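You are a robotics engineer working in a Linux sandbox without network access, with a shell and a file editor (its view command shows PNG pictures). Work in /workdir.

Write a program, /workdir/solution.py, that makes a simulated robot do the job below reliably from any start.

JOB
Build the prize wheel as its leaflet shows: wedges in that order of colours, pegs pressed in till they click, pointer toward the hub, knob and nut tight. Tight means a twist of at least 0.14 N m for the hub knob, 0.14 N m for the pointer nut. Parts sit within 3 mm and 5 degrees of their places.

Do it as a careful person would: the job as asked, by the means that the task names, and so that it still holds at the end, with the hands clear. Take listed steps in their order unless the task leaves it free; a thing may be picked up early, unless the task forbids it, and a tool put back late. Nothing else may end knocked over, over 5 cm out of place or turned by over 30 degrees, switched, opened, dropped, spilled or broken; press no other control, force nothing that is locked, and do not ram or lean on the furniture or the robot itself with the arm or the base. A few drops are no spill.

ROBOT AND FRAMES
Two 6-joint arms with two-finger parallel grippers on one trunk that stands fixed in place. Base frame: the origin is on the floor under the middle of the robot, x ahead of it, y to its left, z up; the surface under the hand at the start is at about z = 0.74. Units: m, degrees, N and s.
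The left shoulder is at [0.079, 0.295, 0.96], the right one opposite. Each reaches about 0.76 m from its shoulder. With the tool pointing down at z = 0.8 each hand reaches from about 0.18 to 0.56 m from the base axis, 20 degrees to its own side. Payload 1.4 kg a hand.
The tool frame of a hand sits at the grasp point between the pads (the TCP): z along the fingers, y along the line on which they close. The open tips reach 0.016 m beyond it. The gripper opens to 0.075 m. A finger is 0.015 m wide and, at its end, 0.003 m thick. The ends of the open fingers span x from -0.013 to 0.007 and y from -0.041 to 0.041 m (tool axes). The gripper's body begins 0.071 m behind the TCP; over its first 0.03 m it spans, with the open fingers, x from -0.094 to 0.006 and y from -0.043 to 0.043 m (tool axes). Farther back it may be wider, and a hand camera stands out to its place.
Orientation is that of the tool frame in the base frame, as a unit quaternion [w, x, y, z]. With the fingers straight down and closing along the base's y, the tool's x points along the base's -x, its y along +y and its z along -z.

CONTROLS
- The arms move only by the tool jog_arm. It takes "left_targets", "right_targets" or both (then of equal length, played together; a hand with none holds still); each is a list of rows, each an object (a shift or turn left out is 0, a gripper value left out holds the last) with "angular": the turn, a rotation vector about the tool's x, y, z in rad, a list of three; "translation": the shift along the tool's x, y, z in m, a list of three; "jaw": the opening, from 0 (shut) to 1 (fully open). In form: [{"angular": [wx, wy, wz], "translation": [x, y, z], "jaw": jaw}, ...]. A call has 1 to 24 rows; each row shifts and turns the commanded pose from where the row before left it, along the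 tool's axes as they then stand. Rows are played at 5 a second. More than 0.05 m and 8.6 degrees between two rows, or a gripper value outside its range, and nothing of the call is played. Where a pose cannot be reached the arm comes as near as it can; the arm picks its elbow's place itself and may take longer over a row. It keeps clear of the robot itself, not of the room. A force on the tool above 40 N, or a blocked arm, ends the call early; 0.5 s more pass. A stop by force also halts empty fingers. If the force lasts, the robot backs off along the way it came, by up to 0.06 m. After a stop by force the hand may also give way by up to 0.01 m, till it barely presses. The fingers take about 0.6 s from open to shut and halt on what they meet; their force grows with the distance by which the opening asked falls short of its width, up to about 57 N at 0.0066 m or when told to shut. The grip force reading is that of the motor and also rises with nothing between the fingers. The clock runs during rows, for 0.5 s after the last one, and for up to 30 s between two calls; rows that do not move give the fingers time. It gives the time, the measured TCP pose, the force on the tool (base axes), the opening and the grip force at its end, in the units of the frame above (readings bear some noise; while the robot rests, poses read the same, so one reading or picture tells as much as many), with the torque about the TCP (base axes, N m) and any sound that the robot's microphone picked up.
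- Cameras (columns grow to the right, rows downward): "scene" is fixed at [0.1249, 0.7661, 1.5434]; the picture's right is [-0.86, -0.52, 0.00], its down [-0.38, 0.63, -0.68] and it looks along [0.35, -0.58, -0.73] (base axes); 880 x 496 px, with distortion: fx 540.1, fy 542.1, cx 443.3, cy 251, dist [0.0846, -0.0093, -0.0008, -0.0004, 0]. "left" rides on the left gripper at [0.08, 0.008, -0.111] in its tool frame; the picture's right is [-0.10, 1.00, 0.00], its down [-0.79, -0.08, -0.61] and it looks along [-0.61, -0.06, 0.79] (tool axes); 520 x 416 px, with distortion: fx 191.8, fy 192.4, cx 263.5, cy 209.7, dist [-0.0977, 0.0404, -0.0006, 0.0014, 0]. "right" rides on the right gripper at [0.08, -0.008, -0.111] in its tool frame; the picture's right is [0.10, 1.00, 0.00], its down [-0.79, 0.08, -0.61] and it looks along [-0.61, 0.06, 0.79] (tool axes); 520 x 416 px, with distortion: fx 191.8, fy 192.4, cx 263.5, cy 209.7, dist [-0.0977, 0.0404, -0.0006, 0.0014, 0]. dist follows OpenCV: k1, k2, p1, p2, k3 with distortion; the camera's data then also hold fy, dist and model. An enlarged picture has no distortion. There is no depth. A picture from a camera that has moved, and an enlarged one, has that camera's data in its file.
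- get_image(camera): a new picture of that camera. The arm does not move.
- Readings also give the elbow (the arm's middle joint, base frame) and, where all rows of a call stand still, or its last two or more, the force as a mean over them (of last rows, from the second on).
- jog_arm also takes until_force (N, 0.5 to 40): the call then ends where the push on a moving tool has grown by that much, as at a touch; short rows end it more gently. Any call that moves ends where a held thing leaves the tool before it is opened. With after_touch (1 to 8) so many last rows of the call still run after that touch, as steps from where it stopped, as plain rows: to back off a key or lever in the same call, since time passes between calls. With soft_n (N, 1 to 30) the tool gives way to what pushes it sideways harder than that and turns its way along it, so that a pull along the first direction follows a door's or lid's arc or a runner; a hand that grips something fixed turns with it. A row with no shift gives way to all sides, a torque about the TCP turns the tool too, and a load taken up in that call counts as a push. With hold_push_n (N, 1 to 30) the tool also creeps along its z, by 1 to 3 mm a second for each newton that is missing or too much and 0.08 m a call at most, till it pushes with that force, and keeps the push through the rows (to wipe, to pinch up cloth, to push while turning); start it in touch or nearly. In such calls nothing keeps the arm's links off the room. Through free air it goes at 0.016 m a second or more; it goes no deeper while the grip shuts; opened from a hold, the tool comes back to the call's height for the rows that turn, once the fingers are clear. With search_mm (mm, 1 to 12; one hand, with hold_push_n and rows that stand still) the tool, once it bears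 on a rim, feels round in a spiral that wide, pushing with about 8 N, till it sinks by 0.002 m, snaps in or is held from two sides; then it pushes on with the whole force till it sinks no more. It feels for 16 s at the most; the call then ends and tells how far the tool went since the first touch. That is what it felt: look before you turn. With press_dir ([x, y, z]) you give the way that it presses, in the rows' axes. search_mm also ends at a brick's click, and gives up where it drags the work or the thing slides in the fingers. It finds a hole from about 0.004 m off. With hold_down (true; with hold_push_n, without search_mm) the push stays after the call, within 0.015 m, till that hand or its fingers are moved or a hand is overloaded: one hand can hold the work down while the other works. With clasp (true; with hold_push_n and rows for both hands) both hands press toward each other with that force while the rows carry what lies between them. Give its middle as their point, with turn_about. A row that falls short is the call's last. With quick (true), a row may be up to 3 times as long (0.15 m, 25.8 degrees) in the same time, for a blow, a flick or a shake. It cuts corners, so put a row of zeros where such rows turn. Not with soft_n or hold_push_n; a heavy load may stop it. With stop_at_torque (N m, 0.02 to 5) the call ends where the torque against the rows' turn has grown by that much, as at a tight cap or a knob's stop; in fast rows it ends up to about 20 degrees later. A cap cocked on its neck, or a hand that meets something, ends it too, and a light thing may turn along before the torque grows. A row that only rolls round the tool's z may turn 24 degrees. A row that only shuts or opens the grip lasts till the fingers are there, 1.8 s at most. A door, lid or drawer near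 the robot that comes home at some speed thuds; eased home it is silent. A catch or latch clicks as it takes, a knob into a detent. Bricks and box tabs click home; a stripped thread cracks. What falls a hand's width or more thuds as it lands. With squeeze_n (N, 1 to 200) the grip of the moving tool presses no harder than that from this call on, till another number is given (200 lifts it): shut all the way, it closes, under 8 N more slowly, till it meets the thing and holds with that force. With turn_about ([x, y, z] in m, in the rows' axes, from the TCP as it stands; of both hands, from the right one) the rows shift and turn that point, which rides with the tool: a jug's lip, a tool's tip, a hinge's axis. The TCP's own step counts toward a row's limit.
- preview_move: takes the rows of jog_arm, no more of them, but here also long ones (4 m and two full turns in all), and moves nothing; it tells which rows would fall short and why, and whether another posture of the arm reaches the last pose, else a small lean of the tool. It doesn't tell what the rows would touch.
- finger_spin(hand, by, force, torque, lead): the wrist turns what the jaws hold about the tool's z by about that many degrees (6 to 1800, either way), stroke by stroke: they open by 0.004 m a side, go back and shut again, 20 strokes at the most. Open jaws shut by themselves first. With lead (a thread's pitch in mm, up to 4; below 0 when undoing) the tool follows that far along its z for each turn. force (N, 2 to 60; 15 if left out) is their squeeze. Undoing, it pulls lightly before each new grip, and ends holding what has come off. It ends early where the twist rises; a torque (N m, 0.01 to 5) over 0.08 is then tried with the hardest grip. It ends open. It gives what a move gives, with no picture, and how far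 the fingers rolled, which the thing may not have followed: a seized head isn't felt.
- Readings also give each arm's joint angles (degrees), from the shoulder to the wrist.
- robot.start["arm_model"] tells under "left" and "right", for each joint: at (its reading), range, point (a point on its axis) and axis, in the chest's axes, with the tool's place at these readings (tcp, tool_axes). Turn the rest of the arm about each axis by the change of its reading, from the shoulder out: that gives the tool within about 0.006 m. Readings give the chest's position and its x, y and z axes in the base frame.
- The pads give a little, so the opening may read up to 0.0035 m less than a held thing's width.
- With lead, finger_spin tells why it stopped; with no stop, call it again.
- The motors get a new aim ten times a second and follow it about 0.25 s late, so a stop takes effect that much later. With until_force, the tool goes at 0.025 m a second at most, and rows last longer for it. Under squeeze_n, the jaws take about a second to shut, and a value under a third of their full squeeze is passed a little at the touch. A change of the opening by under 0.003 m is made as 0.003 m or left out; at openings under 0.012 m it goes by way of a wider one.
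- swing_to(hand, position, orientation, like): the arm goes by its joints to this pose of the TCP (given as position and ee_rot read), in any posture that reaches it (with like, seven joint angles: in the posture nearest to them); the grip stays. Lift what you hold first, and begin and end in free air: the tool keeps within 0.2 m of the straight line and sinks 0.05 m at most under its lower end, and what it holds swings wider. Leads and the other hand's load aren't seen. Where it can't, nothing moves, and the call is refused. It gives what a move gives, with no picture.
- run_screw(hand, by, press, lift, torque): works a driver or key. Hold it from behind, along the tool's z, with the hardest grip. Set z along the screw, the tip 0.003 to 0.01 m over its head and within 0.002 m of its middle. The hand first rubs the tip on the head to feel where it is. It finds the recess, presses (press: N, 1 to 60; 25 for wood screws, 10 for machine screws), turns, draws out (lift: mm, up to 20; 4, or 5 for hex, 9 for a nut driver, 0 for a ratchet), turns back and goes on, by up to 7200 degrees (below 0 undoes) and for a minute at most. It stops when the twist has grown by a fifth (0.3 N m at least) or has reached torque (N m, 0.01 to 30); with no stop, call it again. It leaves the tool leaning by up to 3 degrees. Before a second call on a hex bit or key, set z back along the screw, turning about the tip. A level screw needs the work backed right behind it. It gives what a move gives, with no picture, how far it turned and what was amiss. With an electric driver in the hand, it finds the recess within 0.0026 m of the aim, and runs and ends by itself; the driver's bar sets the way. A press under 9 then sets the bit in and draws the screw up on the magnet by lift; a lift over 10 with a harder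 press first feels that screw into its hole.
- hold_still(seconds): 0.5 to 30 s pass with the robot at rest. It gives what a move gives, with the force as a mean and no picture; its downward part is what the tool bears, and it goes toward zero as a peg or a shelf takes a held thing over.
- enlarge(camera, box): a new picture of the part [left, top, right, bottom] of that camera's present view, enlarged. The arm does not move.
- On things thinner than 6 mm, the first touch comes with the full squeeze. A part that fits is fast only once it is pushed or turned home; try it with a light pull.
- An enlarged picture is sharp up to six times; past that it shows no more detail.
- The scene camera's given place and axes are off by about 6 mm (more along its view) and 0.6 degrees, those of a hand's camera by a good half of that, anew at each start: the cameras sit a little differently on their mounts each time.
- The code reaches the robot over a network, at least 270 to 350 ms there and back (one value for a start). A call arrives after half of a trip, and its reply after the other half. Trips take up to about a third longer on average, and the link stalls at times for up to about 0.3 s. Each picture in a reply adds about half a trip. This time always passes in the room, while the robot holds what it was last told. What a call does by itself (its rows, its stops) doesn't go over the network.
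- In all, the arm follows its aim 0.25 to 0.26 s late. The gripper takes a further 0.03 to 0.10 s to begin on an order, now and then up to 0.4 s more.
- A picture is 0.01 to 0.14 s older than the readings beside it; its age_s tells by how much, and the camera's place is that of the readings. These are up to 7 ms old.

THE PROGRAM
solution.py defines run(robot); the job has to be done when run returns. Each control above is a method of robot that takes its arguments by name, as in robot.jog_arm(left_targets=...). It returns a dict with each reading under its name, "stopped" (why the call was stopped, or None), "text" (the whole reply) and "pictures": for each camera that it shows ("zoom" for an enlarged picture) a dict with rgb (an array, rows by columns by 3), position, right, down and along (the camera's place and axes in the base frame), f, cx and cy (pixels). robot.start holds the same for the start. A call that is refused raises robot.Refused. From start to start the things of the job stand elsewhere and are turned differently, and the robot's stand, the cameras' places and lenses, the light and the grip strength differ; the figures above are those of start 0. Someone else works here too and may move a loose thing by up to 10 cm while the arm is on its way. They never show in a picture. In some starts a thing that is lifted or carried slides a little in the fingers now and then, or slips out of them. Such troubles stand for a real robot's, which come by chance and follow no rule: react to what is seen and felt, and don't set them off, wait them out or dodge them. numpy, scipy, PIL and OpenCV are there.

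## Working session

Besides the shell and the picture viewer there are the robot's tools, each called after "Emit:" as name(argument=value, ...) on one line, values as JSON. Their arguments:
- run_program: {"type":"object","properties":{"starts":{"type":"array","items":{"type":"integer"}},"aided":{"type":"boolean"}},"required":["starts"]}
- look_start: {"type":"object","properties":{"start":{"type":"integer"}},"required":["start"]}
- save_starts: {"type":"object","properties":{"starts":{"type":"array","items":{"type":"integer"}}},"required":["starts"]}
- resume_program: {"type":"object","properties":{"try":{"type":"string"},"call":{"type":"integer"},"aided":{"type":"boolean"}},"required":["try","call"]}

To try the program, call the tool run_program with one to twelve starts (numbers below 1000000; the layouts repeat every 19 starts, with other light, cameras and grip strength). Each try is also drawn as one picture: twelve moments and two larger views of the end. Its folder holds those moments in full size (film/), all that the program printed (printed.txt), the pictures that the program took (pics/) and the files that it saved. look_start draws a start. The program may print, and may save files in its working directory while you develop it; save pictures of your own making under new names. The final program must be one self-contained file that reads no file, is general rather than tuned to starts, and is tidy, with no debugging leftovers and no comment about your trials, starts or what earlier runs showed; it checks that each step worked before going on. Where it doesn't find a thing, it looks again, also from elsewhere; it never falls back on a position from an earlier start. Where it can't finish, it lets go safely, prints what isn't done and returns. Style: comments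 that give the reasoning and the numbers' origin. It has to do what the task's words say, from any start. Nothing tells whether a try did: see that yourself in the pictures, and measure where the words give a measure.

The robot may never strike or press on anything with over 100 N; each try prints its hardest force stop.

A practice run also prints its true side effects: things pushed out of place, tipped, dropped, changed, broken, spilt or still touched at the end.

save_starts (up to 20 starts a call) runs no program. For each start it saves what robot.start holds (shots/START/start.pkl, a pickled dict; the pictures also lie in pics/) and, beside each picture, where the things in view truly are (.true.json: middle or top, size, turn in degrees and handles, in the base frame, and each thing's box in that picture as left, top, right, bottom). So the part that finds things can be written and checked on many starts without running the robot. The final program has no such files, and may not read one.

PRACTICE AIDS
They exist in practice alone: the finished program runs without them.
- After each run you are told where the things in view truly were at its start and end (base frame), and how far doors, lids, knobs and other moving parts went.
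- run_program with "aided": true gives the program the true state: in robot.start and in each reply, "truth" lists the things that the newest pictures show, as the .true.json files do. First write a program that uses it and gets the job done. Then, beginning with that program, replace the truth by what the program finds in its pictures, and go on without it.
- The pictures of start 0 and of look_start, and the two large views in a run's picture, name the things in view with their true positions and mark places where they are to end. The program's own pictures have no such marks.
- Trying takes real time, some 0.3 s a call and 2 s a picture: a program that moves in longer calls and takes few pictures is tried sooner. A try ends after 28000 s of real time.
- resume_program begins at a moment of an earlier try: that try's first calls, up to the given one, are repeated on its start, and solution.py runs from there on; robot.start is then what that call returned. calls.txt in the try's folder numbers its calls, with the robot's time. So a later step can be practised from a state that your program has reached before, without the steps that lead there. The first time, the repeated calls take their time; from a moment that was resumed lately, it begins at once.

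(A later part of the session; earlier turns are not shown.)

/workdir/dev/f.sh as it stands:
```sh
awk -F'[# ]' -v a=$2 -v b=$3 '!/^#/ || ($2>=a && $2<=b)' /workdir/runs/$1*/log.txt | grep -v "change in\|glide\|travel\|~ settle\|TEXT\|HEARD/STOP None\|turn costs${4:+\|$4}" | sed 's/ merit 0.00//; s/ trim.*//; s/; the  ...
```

```bash
cd /workdir/dev; cat src/75_fitting.py src/78_review.py
```

```text
# ---------------------------------------------------------------------------------------------
# Fitting the parts
# ---------------------------------------------------------------------------------------------

# Twists as the wrist reads them, which is up to 0.1 N m too much for its own friction.
CLUTCH = 0.23    # squeeze times width while running down: the fingers slip before the stand turns
SEATED = 0.17    # a free thread reads 0.14 at the most
TIGHT = 0.36     # well over the 0.14 that is asked for


class Fitter(Hands):

    def sight_wheel(self):
        self.sight(self.bench.wheel(), place_of(self.bench.stand.pose) + 0.045 * UP, np.array([0.08, 0.08, 0.03]), 4)

    def sight_seat(self, part, entry):
        """A last look, from the hand that will do the work, at what the part goes onto."""
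        bench = self.bench
        if part.shape in (WEDGE, PEG, COLLAR, KNOB):
            self.sight_wheel()
        elif part.shape is DISC:
            self.sight(bench.fixed(), place_of(bench.stand.pose) + 0.045 * UP, np.array([0.08, 0.08, 0.03]), 1)
        else:
            self.sight(bench.fixed(), entry, 0.035, 1)

    def lay_wedge(self, goal, entry):
        """The ribs leave no play at the seat, but they flare: down farther out, then in toward the hub."""
        arm, outside, to_tool = self.arm, goal @ shift(3 * MM), inverse(self.load.pose)
        arm.glide(shift(z=entry + 4 * MM) @ outside @ to_tool)
        arm.settle(shift(z=entry + 4 * MM) @ outside @ to_tool, 1 * MM)
        if self.lower(outside) > 2.5 * MM:
            return False
        arm.glide(shift(z=-1 * MM) @ goal @ shift(-5 * MM) @ to_tool, 2 * MM)
        note('wedge in', difference(self.arm.pose @ self.load.pose, goal) * 1000)  # dev
        return True

    def slip_on(self, goal, entry):
        if not self.probe(goal, entry, 4 * MM):
            return False
        return self.lower(goal) < 2.5 * MM

    def plant_peg(self, goal, entry):
        """A loose wedge may have slid outward: the peg goes into its hole there, and takes it home."""
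        wedge = min((part for part in self.bench.wheel() if part.shape is WEDGE),
                    key=lambda part: apart(place_of(part.pose), place_of(goal)))
        outward, spread = wedge.pose[:3, 0], spread_of(0.3, 1.5, 0.4, 0.3)
        spread[3:, 3:] += np.outer(outward, outward) * (2 * MM) ** 2
        hole = place_of(self.spot(wedge, spread)[0])
        if not self.probe(shift(*(hole - place_of(goal))[:2]) @ goal, entry, 4 * MM):
            return False
        # Its thin tip is in; let go before the shank has followed, it may topple.
        return self.lower(shift(*((PEG_PROUD - 0.5 * MM) * UP - 1.5 * MM * outward)) @ goal) < 4.5 * MM

    def start_thread(self, goal, entry):
        """Knob and nut sink only 2 mm before they meet the thread; after one stroke it holds them."""
        arm = self.arm
        if not self.probe(goal, entry, 1 * MM):
            return False
        arm.grip(0.0, 1.5 * CLUTCH / self.load.width)
        arm.follow(shift(z=self.height_over(goal)) @ goal @ STROKE @ inverse(self.load.pose), 2)
        note('first stroke', (place_of(arm.pose @ self.load.pose) - place_of(goal)) / MM, arm.moment[2] * 1000)  # dev
        if self.comes_up():
            arm.grip(0.0, SQUEEZE)
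            return False
        return True

    def fit(self, part, goal):
        """Brings the held part to its seat."""
        bench, entry = self.bench, self.bench.seats(part)[1]
        anchor = bench.disc if part.shape in (WEDGE, PEG) else bench.stand
        seat = inverse(anchor.pose) @ goal
        ways = {WEDGE: self.lay_wedge, PEG: self.plant_peg, KNOB: self.start_thread, NUT: self.start_thread}
        for _ in range(4):
            self.travel(shift(z=entry + 0.025) @ anchor.pose @ seat @ inverse(self.load.pose))
            self.check_load()
            self.sight_seat(part, place_of(anchor.pose @ seat) + entry * UP)
            goal = anchor.pose @ seat
            if ways.get(part.shape, self.slip_on)(goal, entry):
                break
            self.arm.glide(shift(z=entry + 0.025 - self.height_over(goal)) @ self.arm.pose)
        else:
            raise Trouble(f"the {part.name} does not go in")
        part.fitted = True
        self.let_go(shift(z=self.height_over(goal) * (part.shape in (PEG, KNOB, NUT))) @ goal)
        self.confirm(part)

    def confirm(self, part):
        """One look at a part that was just left on the stand; a doubt calls for a look from all sides."""
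        # A peg may lean until it is pressed; the pointer droops by 10 degrees until the nut is tight.
        loose = not part.done or part.shape is POINTER
        pose, merit = self.spot(part, spread_of(5 if loose else 2, 4, 1.5, 3))
        if merit < 0.42 or part.done and is_off(part, pose):
            self.unsure = True
        elif loose:
            part.pose = pose

    def hover_over(self, part, grips, costs):
        """Brings the best hand for it over a part on the stand. Returns the grip, its width and the gap."""
        side, grip = cheapest(costs)
        note('HOVER', part.name, SIDES[side], costs.min())  # dev
        if np.isinf(costs.min()):
            raise Trouble(f"no hand can get at the {part.name}")
        self.use(self.arms[side])
        hold, width, pose = grips.tools[grip], grips.widths[grip], flattened(part.pose, part.pose[2, 3])
        gap = self.opening(pose @ hold, width, part)
        self.travel(shift(z=HOVER) @ pose @ hold, gap)
        return hold, width, gap

    def press(self, peg):
        """Takes a peg that stands in its hole by the head, and pushes it down until it clicks."""
        bench, disc = self.bench, self.bench.disc
        seat = inverse(disc.pose) @ bench.seat_under(peg)
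        costs = grip_costs(self.arms, bench.obstacles([peg]), PEG_HEAD, (disc.pose @ seat)[None])[:, 0]
        hold, width, gap = self.hover_over(peg, PEG_HEAD, costs)
        arm = self.arm
        self.sight_wheel()
        pose, merit = self.spot(peg, spread_of(4, 1, 1.5, 2))
        if merit < 0.42:
            raise Trouble(f"the {peg.name} is not in its hole")
        # A peg that leans has its head off the hole. The fingers right it along their closing line;
        # of its lean across that line, the hand has to take account.
        seat, head = disc.pose @ seat, shift(z=0.03)
        self.reach_for(peg, shift(*(place_of(pose @ head) - place_of(seat @ head))) @ seat @ hold, gap)
        self.close_on(peg, width, 200)
        closing = (seat @ hold)[:3, 1]
        lean = np.cross(UP, pose[:3, 2]) @ closing * closing
        home = nudged(seat @ head, np.r_[-0.7 * lean, 0, 0, 0]) @ inverse(head) @ hold
        note('lean', np.cross(UP, pose[:3, 2]) / DEG, lean / DEG, 'foot', (place_of(pose) - place_of(seat)) / MM)  # dev
        arm.heard, arm.tip, peg.pose = "", place_of(inverse(hold) @ head), seat
        proud = is_off(peg, pose)
        if proud and apart(place_of(pose), place_of(seat)) > 1.8 * MM:
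            arm.glide(shift(z=PEG_PROUD + 2 * MM) @ home, 2 * MM)
        try:
            for push in (6, 14, 20, 25):    # a straight peg clicks at 15 to 19 N
                arm.glide(home, 3 * MM, push)
                note('push', push, difference(arm.pose, home)[3:] / MM, arm.force[2])  # dev
                if "snap" in arm.heard:
                    break
        finally:    # one that was down already has clicked before
            peg.fast = "snap" in arm.heard or not proud
            peg.pose, arm.tip = seat if peg.fast else pose, np.zeros(3)
        arm.glide(home, 3 * MM)
        arm.grip(gap)
        arm.glide(shift(z=HOVER) @ arm.pose)
        if not peg.fast:
            raise Trouble(f"the {peg.name} did not click")
        self.sight_wheel()
        self.confirm(peg)

    def tighten(self, part):
        """Twists a seated knob or nut with the hardest grip; whether it reached the end of its thread."""
        arm, axis = self.arm, upright(place_of(part.pose))
        arm.grip(0.0)
        start, twists = arm.pose, []
        # The wrist gives 0.17 N m a degree. The push keeps the stand from turning along.
        for angle in np.arange(0, 45) * DEG:
            q = arm.chain.joints(axis @ turn(2, -angle) @ inverse(axis) @ start)
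            arm.send([arm.aim(q + arm.give(10), np.eye(6)[5])])
            twists.append(arm.moment[2])
            if twists[-1] > TIGHT or len(twists) > 6 and np.mean(twists[-5:]) < SEATED - 0.03:
                break
        note('tighten', np.array(twists) * 100)  # dev
        arm.send([arm.aim(arm.joints)])
        return twists[-1] > TIGHT

    def screw(self, part):
        """Runs a knob or nut that has caught its thread down to its seat, and tightens it."""
        bench = self.bench
        part.pose = shift(z=3 * MM) @ bench.seats(part)[0][0]    # halfway down the thread
        costs = stroke_costs(self.arms, bench.obstacles([part]), part.rest.firm, part.pose[None])[:, 0]
        hold, width, gap = self.hover_over(part, part.rest.firm, costs)
        arm = self.arm
        self.sight_seat(part, place_of(part.pose))
        tools = shift(z=3 * MM) @ bench.seats(part)[0][0] @ STROKE @ hold
        self.reach_for(part, tools[0], gap)
        # 7 mm of thread take 40 to 50 strokes.
        for _ in range(70):
            self.close_on(part, width, CLUTCH / width)
            arm.follow(tools)
            twist, part.strokes = arm.moment[2], part.strokes + 1
            note('stroke', part.strokes, (place_of(arm.pose) - place_of(tools[-1])) / MM, 'gap', arm.gap / MM, 'Mz %.0f' % (twist * 1000), level=1 + (twist < .14))  # dev
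            self.return_stroke(tools, gap)
            if twist > SEATED or part.strokes > 45 and part.strokes % 5 == 0:
                part.fast = self.tighten(part)
                self.return_stroke(tools, gap)
                if part.fast:
                    break
        arm.glide(shift(z=HOVER) @ arm.pose)
        if not part.fast:
            raise Trouble(f"the {part.name} does not tighten")
        for clamped in [part] + [bench.parts["pointer"]] * (part.shape is NUT):
            clamped.pose = bench.seats(clamped)[0][0]
        self.sight_seat(part, place_of(part.pose))
        self.confirm(part)

    def return_stroke(self, tools, gap):
        """With open fingers, from wherever on the stroke the hand is, back to its beginning."""
        arm = self.arm
        arm.grip(gap)
        arm.follow(tools[max(np.argmin([length(difference(tool, arm.pose)[:3]) for tool in tools]), 1)::-1])
        if length(place_of(arm.pose) - place_of(tools[0])) > 3.5 * MM:
            arm.settle(tools[0], 1.5 * MM)

    def turn_wheel(self, angle):
        """Turns the wheel by its hub or, once the collar is on that, by a peg."""
        bench, disc = self.bench, self.bench.disc
        wheel, options = bench.wheel(), []
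        by_hub = not bench.parts["collar"].fitted
        grips = disc.rest.firm if by_hub else PEG_HEAD
        # A long turn is made in shares; the more of them, the dearer.
        for shares in range(1, int(abs(angle) / (45 * DEG)) + 2):
            path = turn(2, np.linspace(0, angle / shares, int(abs(angle) / shares / (15 * DEG)) + 2))
            for handle in [disc] if by_hub else [part for part in wheel if part.shape is PEG]:
                on_disc = inverse(disc.pose) @ handle.pose
                costs = np.maximum(grip_costs(self.arms, bench.obstacles(wheel), grips, disc.pose @ path @ on_disc).max(1),
                                   grip_costs(self.arms, bench.obstacles([handle]), grips, handle.pose[None])[:, 0])
                options.append((costs.min() + shares, costs, shares, path, handle))
        _, costs, shares, path, handle = min(options, key=lambda option: option[0])
        note('TURN', angle / DEG, shares)  # dev
        hold, width, _ = self.hover_over(handle, grips, costs)
        self.sight_wheel()
        self.slide(wheel, handle, inverse(disc.pose) @ handle.pose @ hold, width, (disc.pose @ path)[1:])
        self.sight_wheel()
        if shares > 1:
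            self.turn_wheel(angle * (1 - 1 / shares))
# ---------------------------------------------------------------------------------------------
# Looking the assembly over
# ---------------------------------------------------------------------------------------------

# A part under one that sits right sits right too, and is mostly hidden.
COVERS = {BEARING: DISC, DISC: WEDGE, COLLAR: KNOB, POST: POINTER, POINTER: NUT}


def is_off(part, pose):
    """Whether a part that is seen at this pose is out of its seat. The pictures err by up to 2 mm;
    a peg that has not clicked stands 8 mm proud, and a wedge on a rib 5 mm."""
    if part.shape is WEDGE:    # its peg will draw it in
        moves = carry(pose, WEDGE.corners) - carry(part.pose, WEDGE.corners)
        return moves[:, 2].max() > 2.8 * MM or length(moves).max() > 5 * MM
    return length(place_of(pose) - place_of(part.pose)) > (4 if part.shape is PEG else 2.5) * MM


def relocate(bench, views, parts, turns, doubt):
    """Finds the stand or the wheel again, trying it at these turns (degrees) from where it was."""
    shape, finds = joined(parts), []
    screens = [(part.shape, part.pose) for part in bench.assembly() if part not in parts]
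    start = flattened(parts[0].pose, bench.height_of(parts[0]))
    for angle in turns:
        pose, _, quality = fit_to_views(views, shape, start @ turn(2, angle * DEG), spread_of(0.2, 12, doubt, 0.5), screens)
        finds.append((quality, pose))
        if quality > 0.55:
            break
    quality, pose = max(finds, key=lambda find: find[0])
    note('relocate', parts[0].name, quality, difference(pose, parts[0].pose)[:3] / DEG, difference(pose, parts[0].pose)[3:] / MM)  # dev
    if quality < 0.28:
        raise Trouble(f"the {parts[0].name} is not where it was")
    bench.move_on_axle(parts, pose)


def match_colours(bench, views):
    """The wheel's edges look alike at six turns; the colours tell which one it stands at."""
    wheel, poses = bench.wheel(), bench.disc.pose @ turn(2, np.arange(6) * 60 * DEG)
    wedges = [(part, inverse(bench.disc.pose) @ part.pose) for part in wheel if part.shape is WEDGE]
    fits = [sum(colour_fit(views, WEDGE, pose @ seat, part.colour) for part, seat in wedges) for pose in poses]
    bench.move_together(wheel, poses[np.argmax(fits)])


def refit(bench, views, part, pose, spread):
    """Where a part on the stand is seen near this pose, and how sure that is (1: barely enough)."""
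    screens = [(other.shape, other.pose) for other in bench.assembly() if other is not part]
    seen, _, quality = fit_to_views(views, part.shape, pose, spread, screens)
    merit = quality * colour_fit(views, part.shape, seen, part.colour)
    note('inspect', part.name, quality, merit, difference(seen, pose)[:3] / DEG, difference(seen, pose)[3:] / MM)  # dev
    return seen, merit / (0.42 if part.shape is PEG else 0.2)    # the wedges' white lettering looks half like a peg


def inspect(bench, views, part):
    """Takes back what the pictures do not bear out of a part that is thought to be in its place."""
    spread = spread_of(3, 4, 2, 3) if part.shape is WEDGE or not part.done else spread_of(1, 4, 1, 4)
    pose, merit = refit(bench, views, part, part.pose, spread)
    pinned = part.shape is WEDGE and any(other.shape is PEG and apart(place_of(other.pose), place_of(part.pose)) < 0.02
                                         for other in bench.wheel())
    if merit < 1:
        if not part.fast and not pinned:
            part.lose()
    elif part.shape in (PEG, KNOB, NUT):
        if not part.fast or pose[2, 3] - part.pose[2, 3] > 4 * MM:
            part.pose, part.fast = pose, False
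    elif is_off(part, pose) and not pinned:
        part.pose, part.fitted = pose, False


def look_in_seats(bench, views, part):
    """A missing part may have dropped into its place, or nearly."""
    seats = bench.seats(part)[0][::1 if part.shape is WEDGE else len(SPINS)]
    guesses = [(0, 3), (10, 5), (14, 14)] if part.shape is PEG else [(0, 3), (6, 6)]    # height and doubt of the lean
    finds = [(*refit(bench, views, part, shift(z=height * MM) @ seat, spread_of(lean, 4, 2, 2.5)), seat)
             for seat in seats for height, lean in guesses]
    pose, merit, part.pose = max(finds, key=lambda find: find[1])
    if merit < 1.2:
        part.pose = None
    elif part.shape in (PEG, KNOB, NUT):
        part.pose, part.fitted = pose, True
    elif is_off(part, pose):
        part.pose, part.rest = pose, part.rests[0]
    else:
        part.fitted = True


def review(bench, views):
    if bench.disc.fitted:
        relocate(bench, views, bench.wheel(), [0, 30], 6)
        match_colours(bench, views)
    relocate(bench, views, bench.fixed(), [0, 40, -40, 80, -80], 0.7 if bench.disc.fitted else 6)
    shapes = {part.shape for part in bench.assembly()}
    for part in bench.assembly()[1:]:
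        if COVERS.get(part.shape) not in shapes:
            inspect(bench, views, part)
    for part in bench.due():
        if part.pose is None:
            look_in_seats(bench, views, part)
```

```bash
cd /workdir/dev; cat src/80_job.py; cat build.py drop.py full.py spy.py
```

```text
# ---------------------------------------------------------------------------------------------
# The job
# ---------------------------------------------------------------------------------------------

# Views of the table for the left hand (mirrored for the right): x, y, height, heading, tilt. They
# also move every joint widely, which the calibration needs.
SURVEY = [(0.30, 0.42, 0.24, 0, 0), (0.42, 0.50, 0.19, -20, 15), (0.55, 0.36, 0.21, 10, 17),
          (0.42, 0.35, 0.18, -70, 45), (0.36, 0.33, 0.19, 0, -15), (0.40, 0.25, 0.29, -55, 20),
          (0.50, 0.20, 0.19, 10, 15), (0.30, 0.17, 0.23, 50, 5), (0.50, 0.10, 0.23, -10, 30),
          (0.38, 0.08, 0.19, -100, -15), (0.46, -0.02, 0.22, -15, 35), (0.32, 0.05, 0.26, -20, 15),
          (0.40, 0.22, 0.18, -15, 55)]
# Middles of the patches in which the table is searched from near by.
AREAS = np.array([(x, y, 0.0) for y in (0.55, 0.33, 0.11, -0.11, -0.33) for x in (0.38, 0.6)])
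# What a part may lie on besides the table: a flat part, the rack, the stand's plate, the disc, a wedge.
FLOORS = (12 * MM, RACK_TOP, 20 * MM, 44.8 * MM, 56.8 * MM)

MOVES = 150                 # about 50 make the whole job
MISHAPS, REPEATS = 25, 4    # put up with in all, and of the same one


class Job(Fitter):

    def survey(self):
        """Pictures of the whole table from both hands."""
        pictures = []
        for arm in self.arms:
            self.arm, side = arm, np.sign(arm.chain.base[1])
            for x, y, z, heading, tilt in SURVEY:
                arm.sweep([arm.chain.joints(hand_pose([x, y * side, z], heading * side * DEG, tilt * DEG))], FULL_GAP)
                pictures.append(arm.picture())
            arm.sweep([arm.chain.joints(arm.berth)])
        return pictures

    def find(self, plans, parts):
        """Gives these parts the likeliest poses that no other part has."""
        bench, kinds = self.bench, collections.defaultdict(list)
        for part in sorted(parts, key=lambda part: -part.shape.size):
            kinds[part.shape, part.colour].append(part)
        for alike in kinds.values():
            finds = [find for plan in plans for find in plan.candidates(alike[0], len(alike), bench.placed())]
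            for merit, pose, rest in sorted(finds, key=lambda find: -find[0]):
                if alike and merit > 0.3 and not is_taken(alike[0], pose, bench.placed()):
                    part = alike.pop(0)
                    part.pose, part.rest = pose, rest
                    note('found', part.name, merit, place_of(pose) / MM, part.rests.index(rest), level=1 + (len(parts) > 3))  # dev

    def find_lost(self, pictures):
        """On the table first, then on top of other things."""
        bench = self.bench
        self.find([Plan(pictures)], bench.lost())
        if bench.lost():
            shelves = [(floor, bench.shelf(floor)) for floor in FLOORS]
            self.find([Plan(pictures, floor, 2, shelf) for floor, shelf in shelves if shelf.any()], bench.lost())
        for part in bench.placed(bench.assembly()):
            part.lay(part.pose)

    def prepare(self):
        """Calibrates both arms on the room, and finds the kit."""
        self.arms[1].sweep([self.arms[1].chain.joints(self.arms[1].berth)])
        pictures = self.survey()
        calibrate(self.arms, pictures)
        self.take_stock(pictures)

    def take_stock(self, pictures):
        bench, parts = self.bench, list(self.bench.parts.values())
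        for arm in self.arms:
            arm.table_shade = table_shade([picture for picture in pictures if picture.arm is arm])
        self.find([Plan(pictures, 0.0, 7)], [part for part in parts if part.shape.size > 0.09])
        level(self.arms, pictures, parts)
        for part in parts:
            part.pose = None
        self.find([Plan(pictures)], parts)
        level(self.arms, pictures, parts)
        bench.inside, bench.fixtures = table_and_fixtures(pictures, bench.placed())
        self.find_lost(pictures)
        bench.inside, bench.fixtures = table_and_fixtures(pictures, bench.placed())

    def search(self, part):
        """Looks for a lost part round the place where it last was, then all over the table."""
        bench, places = self.bench, carry(turn(2, part.sought * 2.4), np.array([[0.03, 0, 0]])) + AREAS    # new views each time
        if part.last_seen is not None:
            places = [at_height(part.last_seen, 0.0), *places[np.argsort(apart(places, part.last_seen))]]
        for place in places:
            pictures = self.look_round(place, 0.13)
            for other in bench.placed(bench.assembly()):    # what fell may have knocked other things on
                views = best_views(pictures, other.shape, other.pose, 3) if apart(place_of(other.pose), place) < 0.13 else []
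                if views and all(colour_fit([view], other.shape, other.pose, other.colour) < 0.35 for view in views):
                    note('gone', other.name)  # dev
                    other.lose()
            self.find_lost(pictures)
            if part.pose is not None:
                return
        part.sought, self.unsure = part.sought + 1, bench.stand.fitted
        raise Trouble(f"the {part.name} is nowhere to be seen")

    def carry_out(self, leg):
        note('PLAN', leg.part.name, leg.arm.side, 'cost', leg.cost, 'final', leg.final, 'tilt', (np.pi - lean_of(leg.part.pose @ leg.grip.hold)) / DEG, 'width', leg.grip.width / MM, 'span', leg.grip.span / MM)  # dev
        self.use(leg.arm)
        self.take(leg.part, leg.grip)
        if leg.final:
            self.fit(leg.part, leg.goal)
        else:
            self.put_down(leg.goal)

    def bring_stand(self):
        """Clears the way for the stand, one part a time, and then draws it to where the hands work best."""
        bench, stand, stuck = self.bench, self.bench.stand, []
        while True:
            site, reserved, in_way = bench.choose_site(stuck)
            note('SITE', place_of(site) / MM, [part.name for part in in_way])  # dev
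            if not in_way:
                break
            for planner in (bench.plan_aside, bench.plan_access):
                leg = best_of(planner(part, site, reserved) for part in in_way)
                if leg.part:
                    return self.carry_out(leg)
            stuck += in_way
        if apart(place_of(site), place_of(stand.pose)) > 15 * MM:
            costs = grip_costs(self.arms, bench.obstacles([stand]), stand.rest.firm, np.array([stand.pose, site])).sum(1)
            hold, width, _ = self.hover_over(stand, stand.rest.firm, costs)
            self.sight([stand], place_of(stand.pose), 0.08, 1)
            self.slide([stand], stand, hold, width, [site])
            self.sight([stand], place_of(stand.pose), 0.08, 4)
        stand.fitted = True

    def work_on(self, parts):
        """One move toward getting these parts of a step done."""
        bench, shape = self.bench, parts[0].shape
        for part in parts:    # a peg that has keeled over in its hole is taken out and put in again
            if shape is PEG and part.fitted and lean_of(part.pose) > 15 * DEG:
                part.fitted, part.rest = False, part.rests[1]
        begun = [part for part in parts if part.fitted]
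        if shape is STAND:
            self.bring_stand()
        elif begun:
            (self.press if shape is PEG else self.screw)(begun[0])
        else:
            leg = bench.plan(parts)
            if shape in (WEDGE, PEG) and (angle := bench.handier_turn(leg.part or parts[0])):
                return self.turn_wheel(angle)
            if np.isinf(leg.cost):
                leg = best_of(bench.plan_access(part, bench.stand.pose, plan_of(FINISHED, bench.stand.pose)) for part in parts)
            if np.isinf(leg.cost):
                raise Trouble(f"no hand can move the {parts[0].name} as it has to")
            self.carry_out(leg)
        if shape in (WEDGE, PEG, NUT) and all(part.done for part in parts):
            self.unsure = True

    def advance(self):
        """Does the next thing that the state of the work calls for; False when there is none."""
        bench, parts = self.bench, self.bench.due()
        # The leaflet shows the red wedge under the pointer. That is set while the hub is free, and at the end.
        red = bench.parts["red wedge"]
        askew = wrap(yaw_of(bench.stand.pose) - yaw_of(red.pose)) if not parts or parts[0].shape is COLLAR else 0.0
        # What was sought in vain waits for its turn: it may show once other things have been moved.
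        at_hand = [part for part in parts if part.pose is not None]
        wanted = [part for part in bench.lost() if not part.sought or part in parts and not at_hand]
        if self.unsure:
            review(bench, self.look_round(place_of(bench.stand.pose) + 0.04 * UP, 0.11))
            self.unsure = False
        elif wanted:
            self.search(wanted[0])
        elif abs(askew) > 3 * DEG:
            self.turn_wheel(askew)
        elif parts:
            self.work_on(at_hand)
        else:
            return False
        return True

    def build(self):
        """Works on through mishaps, for as long as there is hope."""
        mishaps = collections.Counter()
        for _ in range(MOVES):
            try:
                if self.shaken:
                    self.withdraw()
                checkpoint(self)  # dev
                if not self.advance():
                    return
            except (Trouble, self.arm.robot.Refused) as trouble:
                print(f"Mishap: {trouble}.")
                note('TROUBLE', trouble)  # dev
                mishaps[str(trouble)] += 1
                self.shaken = True
                self.arm.shunned.append(self.arm.joints)
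                self.unsure |= self.bench.stand.fitted and apart(place_of(self.arm.pose), place_of(self.bench.stand.pose)) < 0.13
                if sum(mishaps.values()) > MISHAPS or mishaps[str(trouble)] > REPEATS:
                    return

    def retire(self):
        """Leaves the hands empty and clear, and says how the job stands."""
        for move in [self.withdraw] * self.shaken + [self.park]:
            try:
                move()
            except (Trouble, self.arm.robot.Refused) as trouble:
                print(f"Mishap: {trouble}.")
        undone = [part.name for part in self.bench.parts.values() if not part.done]
        if undone or self.unsure:
            print("Not done:", ", ".join(undone) or "the last look over the wheel")
        else:
            print("The prize wheel is built.")
        note('RESULT', undone)  # dev


def run(robot):
    job = Job(robot)
    job.prepare()
    job.build()
    job.retire()
import sys,glob
src=[open(f).read().rstrip('\n') for f in sorted(glob.glob('/workdir/dev/src/*.py'))]
src+=[open(f).read().rstrip('\n') for f in sys.argv[1:]]
open('/workdir/solution.py','w').write('\n\n\n'.join(src)+'\n')
START = int(os.getcwd().split('start')[-1].split('/')[0]) if 'start' in os.getcwd() else 0
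RNG = np.random.default_rng(START); MISHAPS = 999; MOVES = 400
_send, _take = Arm.send, Hands.take
def send(self, commands, jaw=None, **o):
    k = DEV.pop('drop', None)
    if k is None: return _send(self, commands, jaw, **o)
    k = min(k, len(commands) - 2); DEV['inject'] = (k, self.gap + 0.012)
    _send(self, commands[:k + 3], jaw, **o); note('DROP', DEV['job'].load.part.name, 'row', k, place_of(self.pose) / MM); self.grip(0.0)
    DEV['dropped'].append(DEV['job'].load.part.name)
    raise Trouble('dev drop %d' % DEV['robot'].n)
Arm.send = send; DEV['dropped'] = []
def take(self, part, grip):
    _take(self, part, grip)
    if RNG.random() < DEV['rate'](part): DEV['drop'] = int(RNG.integers(2, 8))
Hands.take = take
def torque_test(job, part):
    """friction baseline, further tightening, then undoing"""
    bench = job.bench; costs = stroke_costs(job.arms, bench.obstacles([part]), part.rest.firm, part.pose[None])[:, 0]
    hold, width, gap = job.hover_over(part, part.rest.firm, costs); arm = job.arm
    job.sight_seat(part, place_of(part.pose)); pose = bench.seats(part)[0][0]; axis = upright(place_of(pose))
    def ramp(sign, n, most, push):
        start, tw = arm.pose, []
        for angle in np.arange(n) * DEG:
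            q = arm.chain.joints(axis @ turn(2, -sign * angle) @ inverse(axis) @ start)
            arm.send([arm.aim(q + arm.give(push), sign * np.eye(6)[5])]); tw.append(arm.moment[2])
            if abs(tw[-1]) > most: break
        note('RAMP', part.name, sign, 'turned', difference(arm.pose, start)[2] / DEG, np.array(tw) * 100); arm.send([arm.aim(arm.joints)])
    tool = pose @ STROKE[4] @ hold
    job.reach_for(part, tool, gap); ramp(1, 10, 9, 0); ramp(-1, 10, 9, 0)
    job.close_on(part, width, 200); ramp(-1, 22, 0.9, 10); arm.grip(gap); arm.glide(shift(z=HOVER) @ arm.pose)
    job.sight_seat(part, place_of(part.pose))
def main(robot):
    robot = DEV['robot'] = Spy(robot); job = DEV['job'] = Job(robot); DEV['rate'] = lambda part: 0
    job.prepare()
    if START < 100:    # the real job with many slips
        DEV['rate'] = lambda part: (0.9 if part.shape in (KNOB, NUT, POST) else 0.4) * (part.name not in DEV['dropped']) * job.bench.stand.fitted
        job.build(); verdict()
        if not job.bench.due():
            for name in ('knob', 'nut'): torque_test(job, job.bench.parts[name])
    else:
        names = ['knob', 'nut', 'post']; advance = job.advance
        DEV['rate'] = lambda part: job.bench.stand.fitted and (part.rest.upright or part.shape is POST and RNG.random() < .4)
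        def step():
            left = [n for n in names if job.bench.parts[n].sought < 1 and not job.bench.parts[n].fitted]
            if not left or time.time() - T0 > 2000: return False
            STEPS[1:] = [[min(left, key=lambda n: DEV['dropped'].count(n) - 0.5 * (job.bench.parts[n].shape is not POST and not job.bench.parts[n].rest.upright) * 9)], ['bearing']]
            return advance()
        job.advance = step; job.build()
    job.retire()
def main(robot):
    robot = DEV['robot'] = Spy(robot); job = DEV['job'] = Job(robot)
    job.prepare(); job.build(); job.retire()
import pickle, time, os
np.set_printoptions(suppress=True, precision=3, linewidth=220)
class Spy:
    """dev wrapper: counts calls"""
    def __init__(s, robot, n=0):
        s.robot = robot; s.start = robot.start; s.Refused = robot.Refused; s.n = n; s.truth = None; s.spent = 0
    def __getattr__(s, name):
        if name.startswith('__') or name == 'robot': raise AttributeError(name)
        f = getattr(s.robot, name)
        def call(**kw):
            s.n += 1; t = time.time()
            if 'inject' in DEV and name == 'jog_arm':
                k, gap = DEV.pop('inject'); rows = next(v for u, v in kw.items() if u.endswith('targets')); rows[min(k, len(rows) - 1)]['jaw'] = float(min(gap / FULL_GAP, 1))
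            r = f(**kw); s.spent += time.time() - t
            if 'truth' in r: s.truth = r['truth']; log_truth(r['truth'])
            return r
        return call
    def __getstate__(s): return {'n': s.n, 'start': s.start, 'spent': s.spent}
    def __setstate__(s, d): s.__dict__.update(d)
SEEN = []; T0 = time.time()
def log_truth(t):
    t = t['things'] if isinstance(t, dict) else t; out = []; first = not SEEN
    for o in t:
        v = np.r_[np.array(o['centre']) * 1000 - [0, 0, 740], o.get('yaw', 0), o.get('tilt', 0)]; name = o['name'].split()[-1]
        if name in ('bearing', 'collar', 'post') or (name == 'peg' and v[4] < 20): v[3] = 0
        near = [k for k, (n, u) in enumerate(SEEN) if n == name and np.abs(u - v)[:3].max() < 8]
        if near and (np.abs(SEEN[near[-1]][1] - v) <= [2, 2, 1, 2, 1]).all(): continue
        for k in near[::-1]: SEEN.pop(k)
        SEEN.append((name, v)); out.append('%s(%d,%d,%d y%d t%d)' % (name, *np.rint(v)))
    job = DEV.get('job'); held = job and job.load and job.load.part.name.split()[-1 if 'wedge' in job.load.part.name else 0]
    if out: note('T', *out, level=1 + (first or len(out) == 1 and out[0].split('(')[0] == held))
class _P(pickle.Pickler):
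    def reducer_override(s, o):
        if isinstance(o, type) and o.__name__ in globals() and globals()[o.__name__] is o: return (eval, ('NAMES[%r]' % o.__name__,))
        return NotImplemented
def save(name, obj):
    with open(name, 'wb') as f: _P(f).dump(obj)
def load(name):
    import builtins; builtins.NAMES = globals()
    with open(name, 'rb') as f: return pickle.load(f)
def survey_of(s):
    import glob
    r, arms, P = load(glob.glob(f'/workdir/runs/01[456]_start{s}/survey.pkl')[0])
    for a in arms: a.command = a.chain.seat @ a.command
    for p in P: p.locate(p.joints - p.motors - p.play - p.arm.bend(p.motors))
    return r, arms, P
DEV = {'level': 1, 'n': 0, 'pics': [], 'robot': None, 'ck': 0}
def fmt(v):
    if isinstance(v, (float, np.floating)): return '%.2f' % v
    if isinstance(v, np.ndarray): return '[' + ' '.join('%.1f' % u for u in v.ravel()) + ']'
    return str(v)
def note(*a, level=1):
    if level > 1: a = ('~', *a)
    line = '#%d ' % (DEV['robot'].n if DEV['robot'] else 0) + ' '.join(map(fmt, a))
    with open('log.txt', 'a') as f: f.write(line + '\n')
def show(picture, name, shape, before, seen, merit):
    d = difference(seen.pose, before)
    note(name, 'q', seen.quality, 'merit', float(merit), d[:3] / DEG, d[3:] / MM)
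    im = picture.rgb.copy()
    for u, v in drawn_lines(picture, shape, seen.pose, [(picture.hand, picture.tool)])[0]: cv2.circle(im, (int(u * 16), int(v * 16)), 12, (0, 255, 0), -1, cv2.LINE_AA, 4)
    n = DEV['robot'].n
    cv2.putText(im, '%d %s %.2f' % (n, name, seen.quality), (4, 20), 0, .7, (255, 255, 0), 2)
    os.makedirs('fits', exist_ok=True); cv2.imwrite('fits/%04d.jpg' % n, im[:, :, ::-1])
def checkpoint(job):
    for a in job.arms: a.reply = None
    os.makedirs('ck', exist_ok=True); B = job.bench
    state = dict(arms=[{k: v for k, v in a.__dict__.items() if k not in ('robot', 'lens')} for a in job.arms], arm=job.arms.index(job.arm),
                 parts={k: (p.pose, p.rests.index(p.rest), p.fitted, {u: v for u, v in p.__dict__.items() if u not in ('name', 'shape', 'colour', 'period', 'rests', 'rest', 'pose', 'fitted')}) for k, p in B.parts.items()},
                 bench={k: (v.astype(np.float16) if getattr(v, 'dtype', None) in (np.float32, np.float64) and v.shape == MAP_SIZE else v) for k, v in B.__dict__.items() if k not in ('arms', 'parts', 'stand', 'disc')},
                 load=job.load and (job.load.part.name, *job.load[1:]), lens=[{k: v for k, v in a.lens.items() if k != 'rgb'} for a in job.arms],
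                 rest={k: v for k, v in job.__dict__.items() if k not in ('arms', 'arm', 'bench', 'load')})
    save('ck/%d.pkl' % DEV['robot'].n, state); note('CHECKPOINT')
def restore(robot, run, n):
    s = load(f'/workdir/runs/{run}/ck/{n}.pkl'); robot = DEV['robot'] = Spy(robot, n)
    job = Job.__new__(Job); job.arms = []; DEV['job'] = job; job.unsure = job.shaken = False; job.__dict__.update(s['rest'])
    for d, lens in zip(s['arms'], s['lens']):
        a = Arm.__new__(Arm); a.__dict__.update(d); a.robot = robot; a.heard = ''; a.shunned = d.get('shunned', []); a.tip = d.get('tip', np.zeros(3)); a.trim = a.trim * ('tip' in d); a.lens = dict(lens, rgb=np.zeros((416, 520, 3), np.uint8)); job.arms.append(a)
    job.arm = job.arms[s['arm']]; B = job.bench = Bench(job.arms)
    B.__dict__.update({k: (v.astype(np.float32) if getattr(v, 'dtype', None) == np.float16 else v) for k, v in s['bench'].items()})
    for k, (pose, rest, fitted, more) in s['parts'].items(): p = B.parts[k]; p.pose, p.rest, p.fitted = pose, p.rests[rest], fitted; p.__dict__.update(more)
    job.load = s['load'] and Load(B.parts[s['load'][0]], *s['load'][1:])
    return job
def after_survey(robot, s):
    old, arms, P = survey_of(s); robot = DEV['robot'] = Spy(robot, old.n)
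    for a in arms: a.robot = robot; a.tip = np.zeros(3); a.heard = ''; a.shunned = []
    job = Job.__new__(Job); job.arms = arms; job.arm = arms[1]; job.load = None; DEV['job'] = job; job.unsure = job.shaken = False; job.bench = Bench(arms)
    job.take_stock(P); checkpoint(job)
    return job
def verdict():
    t = DEV['robot'].truth
    if not t: return
    t = t['things'] if isinstance(t, dict) else t; by = collections.defaultdict(list)
    for o in t: by[o['name'].split()[-1]].append(o)
    if not by['stand'] or not by['disc']: return
    S, D = by['stand'][0], by['disc'][0]; out = []
    for k, v in by.items():
        out.append(k + ' ' + ' '.join('%d/%d/%d' % (np.rint(apart(o['centre'], D['centre']) / MM), np.rint(o['centre'][2] * 1000 - 740), o.get('tilt', 0)) + ('y%d' % wrap(o['yaw'] - S['yaw'], 60 if k == 'wedge' else 360) if k in ('wedge', 'pointer') else '') for o in v))
    note('VERDICT', '; '.join(out))
def run(robot):
    import traceback
    try: main(robot)
    except Exception: note(traceback.format_exc()[-900:]); print('failed')
    verdict(); note('END', 'real', time.time() - T0)
```

```bash
cd /workdir; ls runs | tail -20; ls runs/046_start32 runs/046_start32/film; grep -h "TROUBLE" runs/04[2-5]*/log.txt | head -50; bash dev/f.sh 046_start32 580 720 | cut -c1-200 | head -60
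```

```text
042_start20
042_start24
043_start28
043_start30
044_start21
044_start23
045_start25
045_start26
045_start27
045_start29
045_start47
045_start49
046_start111
046_start112
046_start113
046_start114
046_start31
046_start32
046_start33
046_start34
runs/046_start32:
calls.txt
ck
film
film.png
fits
log.txt
pics
printed.txt
solution.py

runs/046_start32/film:
00_0s.png
01_55s.png
02_140s.png
03_199s.png
04_316s.png
05_486s.png
06_750s.png
07_981s.png
08_1209s.png
09_1415s.png
10_1752s.png
11_2137s.png
#494 TROUBLE the peg 1 did not click
#596 TROUBLE no hand can move the peg 2 as it has to
#599 TROUBLE no hand can move the peg 2 as it has to
#602 TROUBLE no hand can move the peg 2 as it has to
#605 TROUBLE no hand can move the peg 2 as it has to
#608 TROUBLE no hand can move the peg 2 as it has to
#611 TROUBLE no hand can move the peg 2 as it has to
#554 TROUBLE the peg 4 did not click
#516 TROUBLE the fingers did not close on the peg 1
#545 TROUBLE the right arm was stopped: stopped in row 5 (right hand): the arm was blocked; the commanded pose is now the measured one
#622 TROUBLE the peg 1 is nowhere to be seen
#690 TROUBLE the peg 1 is nowhere to be seen
#758 TROUBLE the peg 1 is nowhere to be seen
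#826 TROUBLE the peg 1 is nowhere to be seen
#894 TROUBLE the peg 1 is nowhere to be seen
#962 TROUBLE the peg 1 is nowhere to be seen
#1030 TROUBLE the peg 1 is nowhere to be seen
#1098 TROUBLE the peg 1 is nowhere to be seen
#1166 TROUBLE the peg 1 is nowhere to be seen
#181 TROUBLE the left arm was stopped: stopped in row 6 (left hand): the held thing left the tool; the commanded pose is now the measured one
#403 TROUBLE the right arm was stopped: stopped in row 5 (right hand): the held thing left the tool; the commanded pose is now the measured one
#562 TROUBLE the peg 3 is not in its hole
#584 TROUBLE the fingers did not close on the peg 3
#610 TROUBLE the left arm was stopped: stopped in row 6 (left hand): the arm was blocked; the commanded pose is now the measured one
#637 TROUBLE the left arm was stopped: stopped in row 6 (left hand): the arm was blocked; the commanded pose is now the measured one
#666 TROUBLE the left arm was stopped: stopped in row 3 (left hand): the arm was blocked; the commanded pose is now the measured one
#699 TROUBLE the left arm was stopped: stopped in row 4 (left hand): the arm was blocked; the commanded pose is now the measured one
#727 TROUBLE the fingers did not get round the peg 3
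#753 TROUBLE the fingers did not close on the peg 3
#769 TROUBLE the peg 3 is not in its hole
#80 TROUBLE the left arm was stopped at 195 s: stopped in row 5 (left hand): the held thing left the tool; the commanded pose is now the measured one
#144 TROUBLE the left arm was stopped at 357 s: stopped in row 7 (left hand): the held thing left the tool; the commanded pose is now the measured one
#114 TROUBLE the left arm was stopped at 292 s: stopped in row 9 (left hand): the held thing left the tool; the commanded pose is now the measured one
#664 TROUBLE the left arm was stopped at 1658 s: stopped in row 2 (left hand): the force on the tool passed its limit at 40 N (the readings are from after the stop); the commanded pose is now the measured one
#666 TROUBLE the left arm was stopped at 1661 s: stopped in row 2 (left hand): the force on the tool passed its limit at 40 N (the readings are from after the stop); the commanded pose is now the measured one
#674 TROUBLE the peg 5 is not where it was
#699 TROUBLE the fingers did not close on the peg 5
#901 TROUBLE the left arm was stopped at 2238 s: stopped in row 5 (left hand): the held thing left the tool; the commanded pose is now the measured one
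#412 TROUBLE the peg 6 is not where it was
#153 TROUBLE the bearing is not where it was
#500 TROUBLE the peg 1 did not click
#114 TROUBLE the left arm was stopped at 294 s: stopped in row 5 (left hand): the held thing left the tool; the commanded pose is now the measured one
#182 TROUBLE the orange wedge is nowhere to be seen
#250 TROUBLE the orange wedge is nowhere to be seen
#318 TROUBLE the orange wedge is nowhere to be seen
#386 TROUBLE the orange wedge is nowhere to be seen
#454 TROUBLE the orange wedge is nowhere to be seen
#215 TROUBLE the left arm was stopped at 545 s: stopped in row 5 (left hand): the held thing left the tool; the commanded pose is now the measured one
#1253 TROUBLE the right arm was stopped at 2952 s: stopped in row 9 (right hand): the held thing left the tool; the commanded pose is now the measured one
#582 found peg 6 0.80 [378.0 389.9 6.1] 0
#582 CHECKPOINT
#582 PLAN peg 3 left cost 2.81 final True tilt 20.00 width 14.00 span 14.00
#585 spot peg 3 q 0.93 merit 0.92 [0.1 -0.1 0.1] [-0.5 -0.1 0.6]
#587 settle [0.6 0.3 -0.3]
#588 reach peg 3 [-2.1 -0.1 1.7]
#589 settle [-1.4 -0.2 2.0]
#590 gap 12.60 of 14.00
#591 HEARD/STOP thud None
#591 DROP peg 3 row 7 [485.7 240.7 126.7]
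#592 TROUBLE dev drop 592
#595 CHECKPOINT
#640 found peg 3 0.36 [868.4 -32.9 7.8] 0
#640 CHECKPOINT
#640 PLAN peg 6 left cost 3.16 final True tilt 20.00 width 14.00 span 14.00
#643 spot peg 6 q 0.88 merit 0.88 [-0.0 -0.2 0.2] [0.1 -0.9 0.6]
#645 settle [-1.2 -0.2 -0.3]
#646 reach peg 6 [0.2 -0.1 1.1]
#647 gap 12.60 of 14.00
#648 ~ T peg(323,61,115 y0 t1)
#649 ~ T peg(322,61,109 y0 t1)
#650 ~ T peg(318,58,104 y0 t1)
#651 held peg 6 q 0.76 [0.5 0.7 0.3] [0.1 -0.4 0.3]
#652 sight disc q 0.67 [-0.1 0.1 0.2] [1.1 0.2 -2.7]
#653 spot purple wedge q 0.88 merit 0.83 [0.0 0.1 0.2] [-0.3 0.3 -0.0]
#654 ~ T peg(319,58,81 y0 t1)
#655 settle [-1.1 1.1 -0.9]
#656 ~ T peg(322,57,83 y0 t2)
#656 settle [1.1 -0.4 1.2]
#657 ~ T peg(317,59,71 y0 t1)
#657 probe sunk 4.82 [-1.3 0.8] [0.4 -0.7 3.7]
#658 T disc(371,26,49 y-29 t2) wedge(324,-3,50 y-149 t2) wedge(372,-29,52 y-89 t2) wedge(418,0,53 y-29 t2) wedge(417,54,52 y31 t2) wedge(369,81,51 y91
#658 lower 8.17 -> -0.29 push 0.00 [-3.2 -1.7] 3.60
#659 T disc(371,26,49 y-29 t0) wedge(324,-3,51 y-149 t0) wedge(372,-29,51 y-89 t0) wedge(419,0,51 y-29 t0) wedge(418,54,51 y31 t0) wedge(369,81,51 y91
#661 spot peg 6 q 0.52 merit 0.26 [-0.3 0.9 -0.3] [-2.1 -0.9 2.3]
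#661 CHECKPOINT
#670 relocate disc 0.64 [0.1 0.2 3.9] [-1.4 -0.2 2.5]
#670 relocate stand 0.52 [-0.0 0.1 0.1] [-0.2 -0.2 0.2]
#670 inspect red wedge 0.86 0.77 [-0.1 -0.2 0.1] [0.5 0.2 -0.4]
#670 inspect yellow wedge 0.90 0.60 [-0.4 -0.2 0.1] [0.1 -0.0 -0.1]
#670 inspect blue wedge 0.90 0.75 [-0.2 -0.0 -0.0] [0.2 0.2 -0.4]
#670 inspect orange wedge 0.79 0.37 [-0.5 0.3 -0.3] [-0.1 0.2 0.0]
#670 inspect green wedge 0.84 0.77 [0.2 0.0 -0.2] [0.0 0.4 -0.3]
#670 inspect purple wedge 0.73 0.67 [0.3 0.4 0.1] [0.1 0.5 1.1]
#670 inspect peg 4 0.88 0.63 [0.2 0.4 1.0] [-0.0 0.6 0.5]
#670 inspect peg 5 0.94 0.77 [0.5 -0.1 -0.3] [-0.0 0.6 0.9]
#670 inspect peg 6 0.91 0.77 [-0.0 0.6 -0.0] [0.1 0.8 2.7]
#670 CHECKPOINT
#670 HOVER peg 6 right 0.04
#675 sight disc q 0.67 [0.0 -0.1 -0.0] [0.4 2.7 0.6]
#676 spot peg 6 q 0.94 merit 0.88 [0.1 -0.1 0.0] [-0.6 -1.2 1.0]
#678 settle [-0.1 -0.8 -2.0]
#679 reach peg 6 [-0.4 -0.4 2.3]
#680 settle [-0.6 0.4 1.3]
#681 gap 12.30 of 14.00
#681 lean [0.1 0.6 -0.0] [-0.2 0.1 0.0] foot [-0.5 -0.4 11.4]
#682 T disc(371,26,49 y-29 t2) wedge(324,-3,50 y-149 t2) wedge(372,-29,52 y-89 t2) wedge(419,0,53 y-29 t2) wedge(417,54,52 y31 t2) wedge(369,81,51 y91
#682 push 6 [-1.2 -0.7 6.8] 10.20
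#683 T peg(317,55,53 y0 t1)
#683 HEARD/STOP snap None
```

View /workdir/runs/046_start32/film/11_2137s.png

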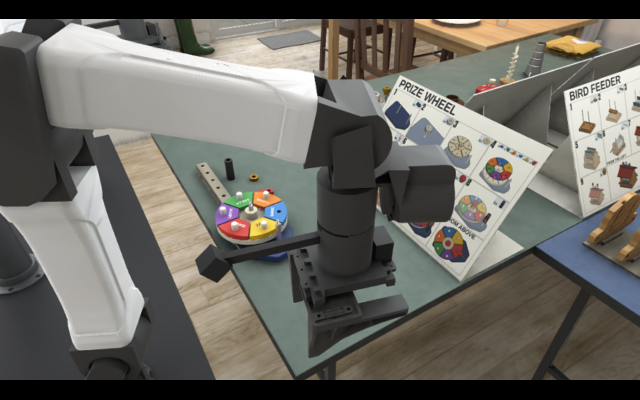

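```bash
cd /workdir; grep -n " T " runs/046_start32/log.txt | awk -F'[# ]' '$2>=585 && $2<=642' | cut -c1-420 | head -20; tail -5 runs/046_start32/log.txt | cut -c1-400
```

```text
#886 ~ travel right ease 2 floor 0.04
#888 ~ settle [0.8 0.4 1.1] trim [0.1 0.0 0.1] [0.2 0.6 0.0]
#888 RESULT ['peg 3', 'collar', 'knob', 'post', 'pointer', 'nut']
#888 VERDICT stand 26/50/0; bearing 0/27/0; disc 0/49/0; wedge 54/51/0y-8 54/51/0y-8 54/51/0y-8 54/51/0y-8 55/51/0y-8 55/51/0y-8; collar 214/5/0; post 235/30/0; pointer 141/5/0y71; peg 62/55/0 62/55/0 62/55/0 62/55/1
#888 END real 1308.31
```

```bash
cd /workdir; ls runs/046_start32/pics | awk -F_ '$1>=590 && $1<=642' | grep png | tr '\n' ' '; python3 - <<'E'
import cv2,glob,numpy as np
fs=[f for f in sorted(glob.glob('runs/046_start32/pics/*.png')) if 590<=int(f.split('/')[-1].split('_')[0])<=642]
ims=[cv2.resize(cv2.imread(f),(400,320)) for f in fs]
for im,f in zip(ims,fs): cv2.putText(im,f.split('/')[-1],(4,20),0,.6,(0,255,255),2)
while len(ims)%4: ims.append(ims[0]*0)
if ims: cv2.imwrite('dev/a.png',np.vstack([np.hstack(ims[i:i+4]) for i in range(0,len(ims),4)]))
E
ls runs/046_start32/pics | head -5;  ls runs/046_start32/pics | wc -l
```

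```text
592_zoom.png 596_zoom.png 599_zoom.png 602_zoom.png 605_zoom.png 606_zoom.png 616_zoom.png 617_zoom.png 620_zoom.png 633_zoom.png 636_zoom.png 639_zoom.png 642_zoom.png 000_left.json
000_left.png
000_right.json
000_right.png
000_scene.json
394
```

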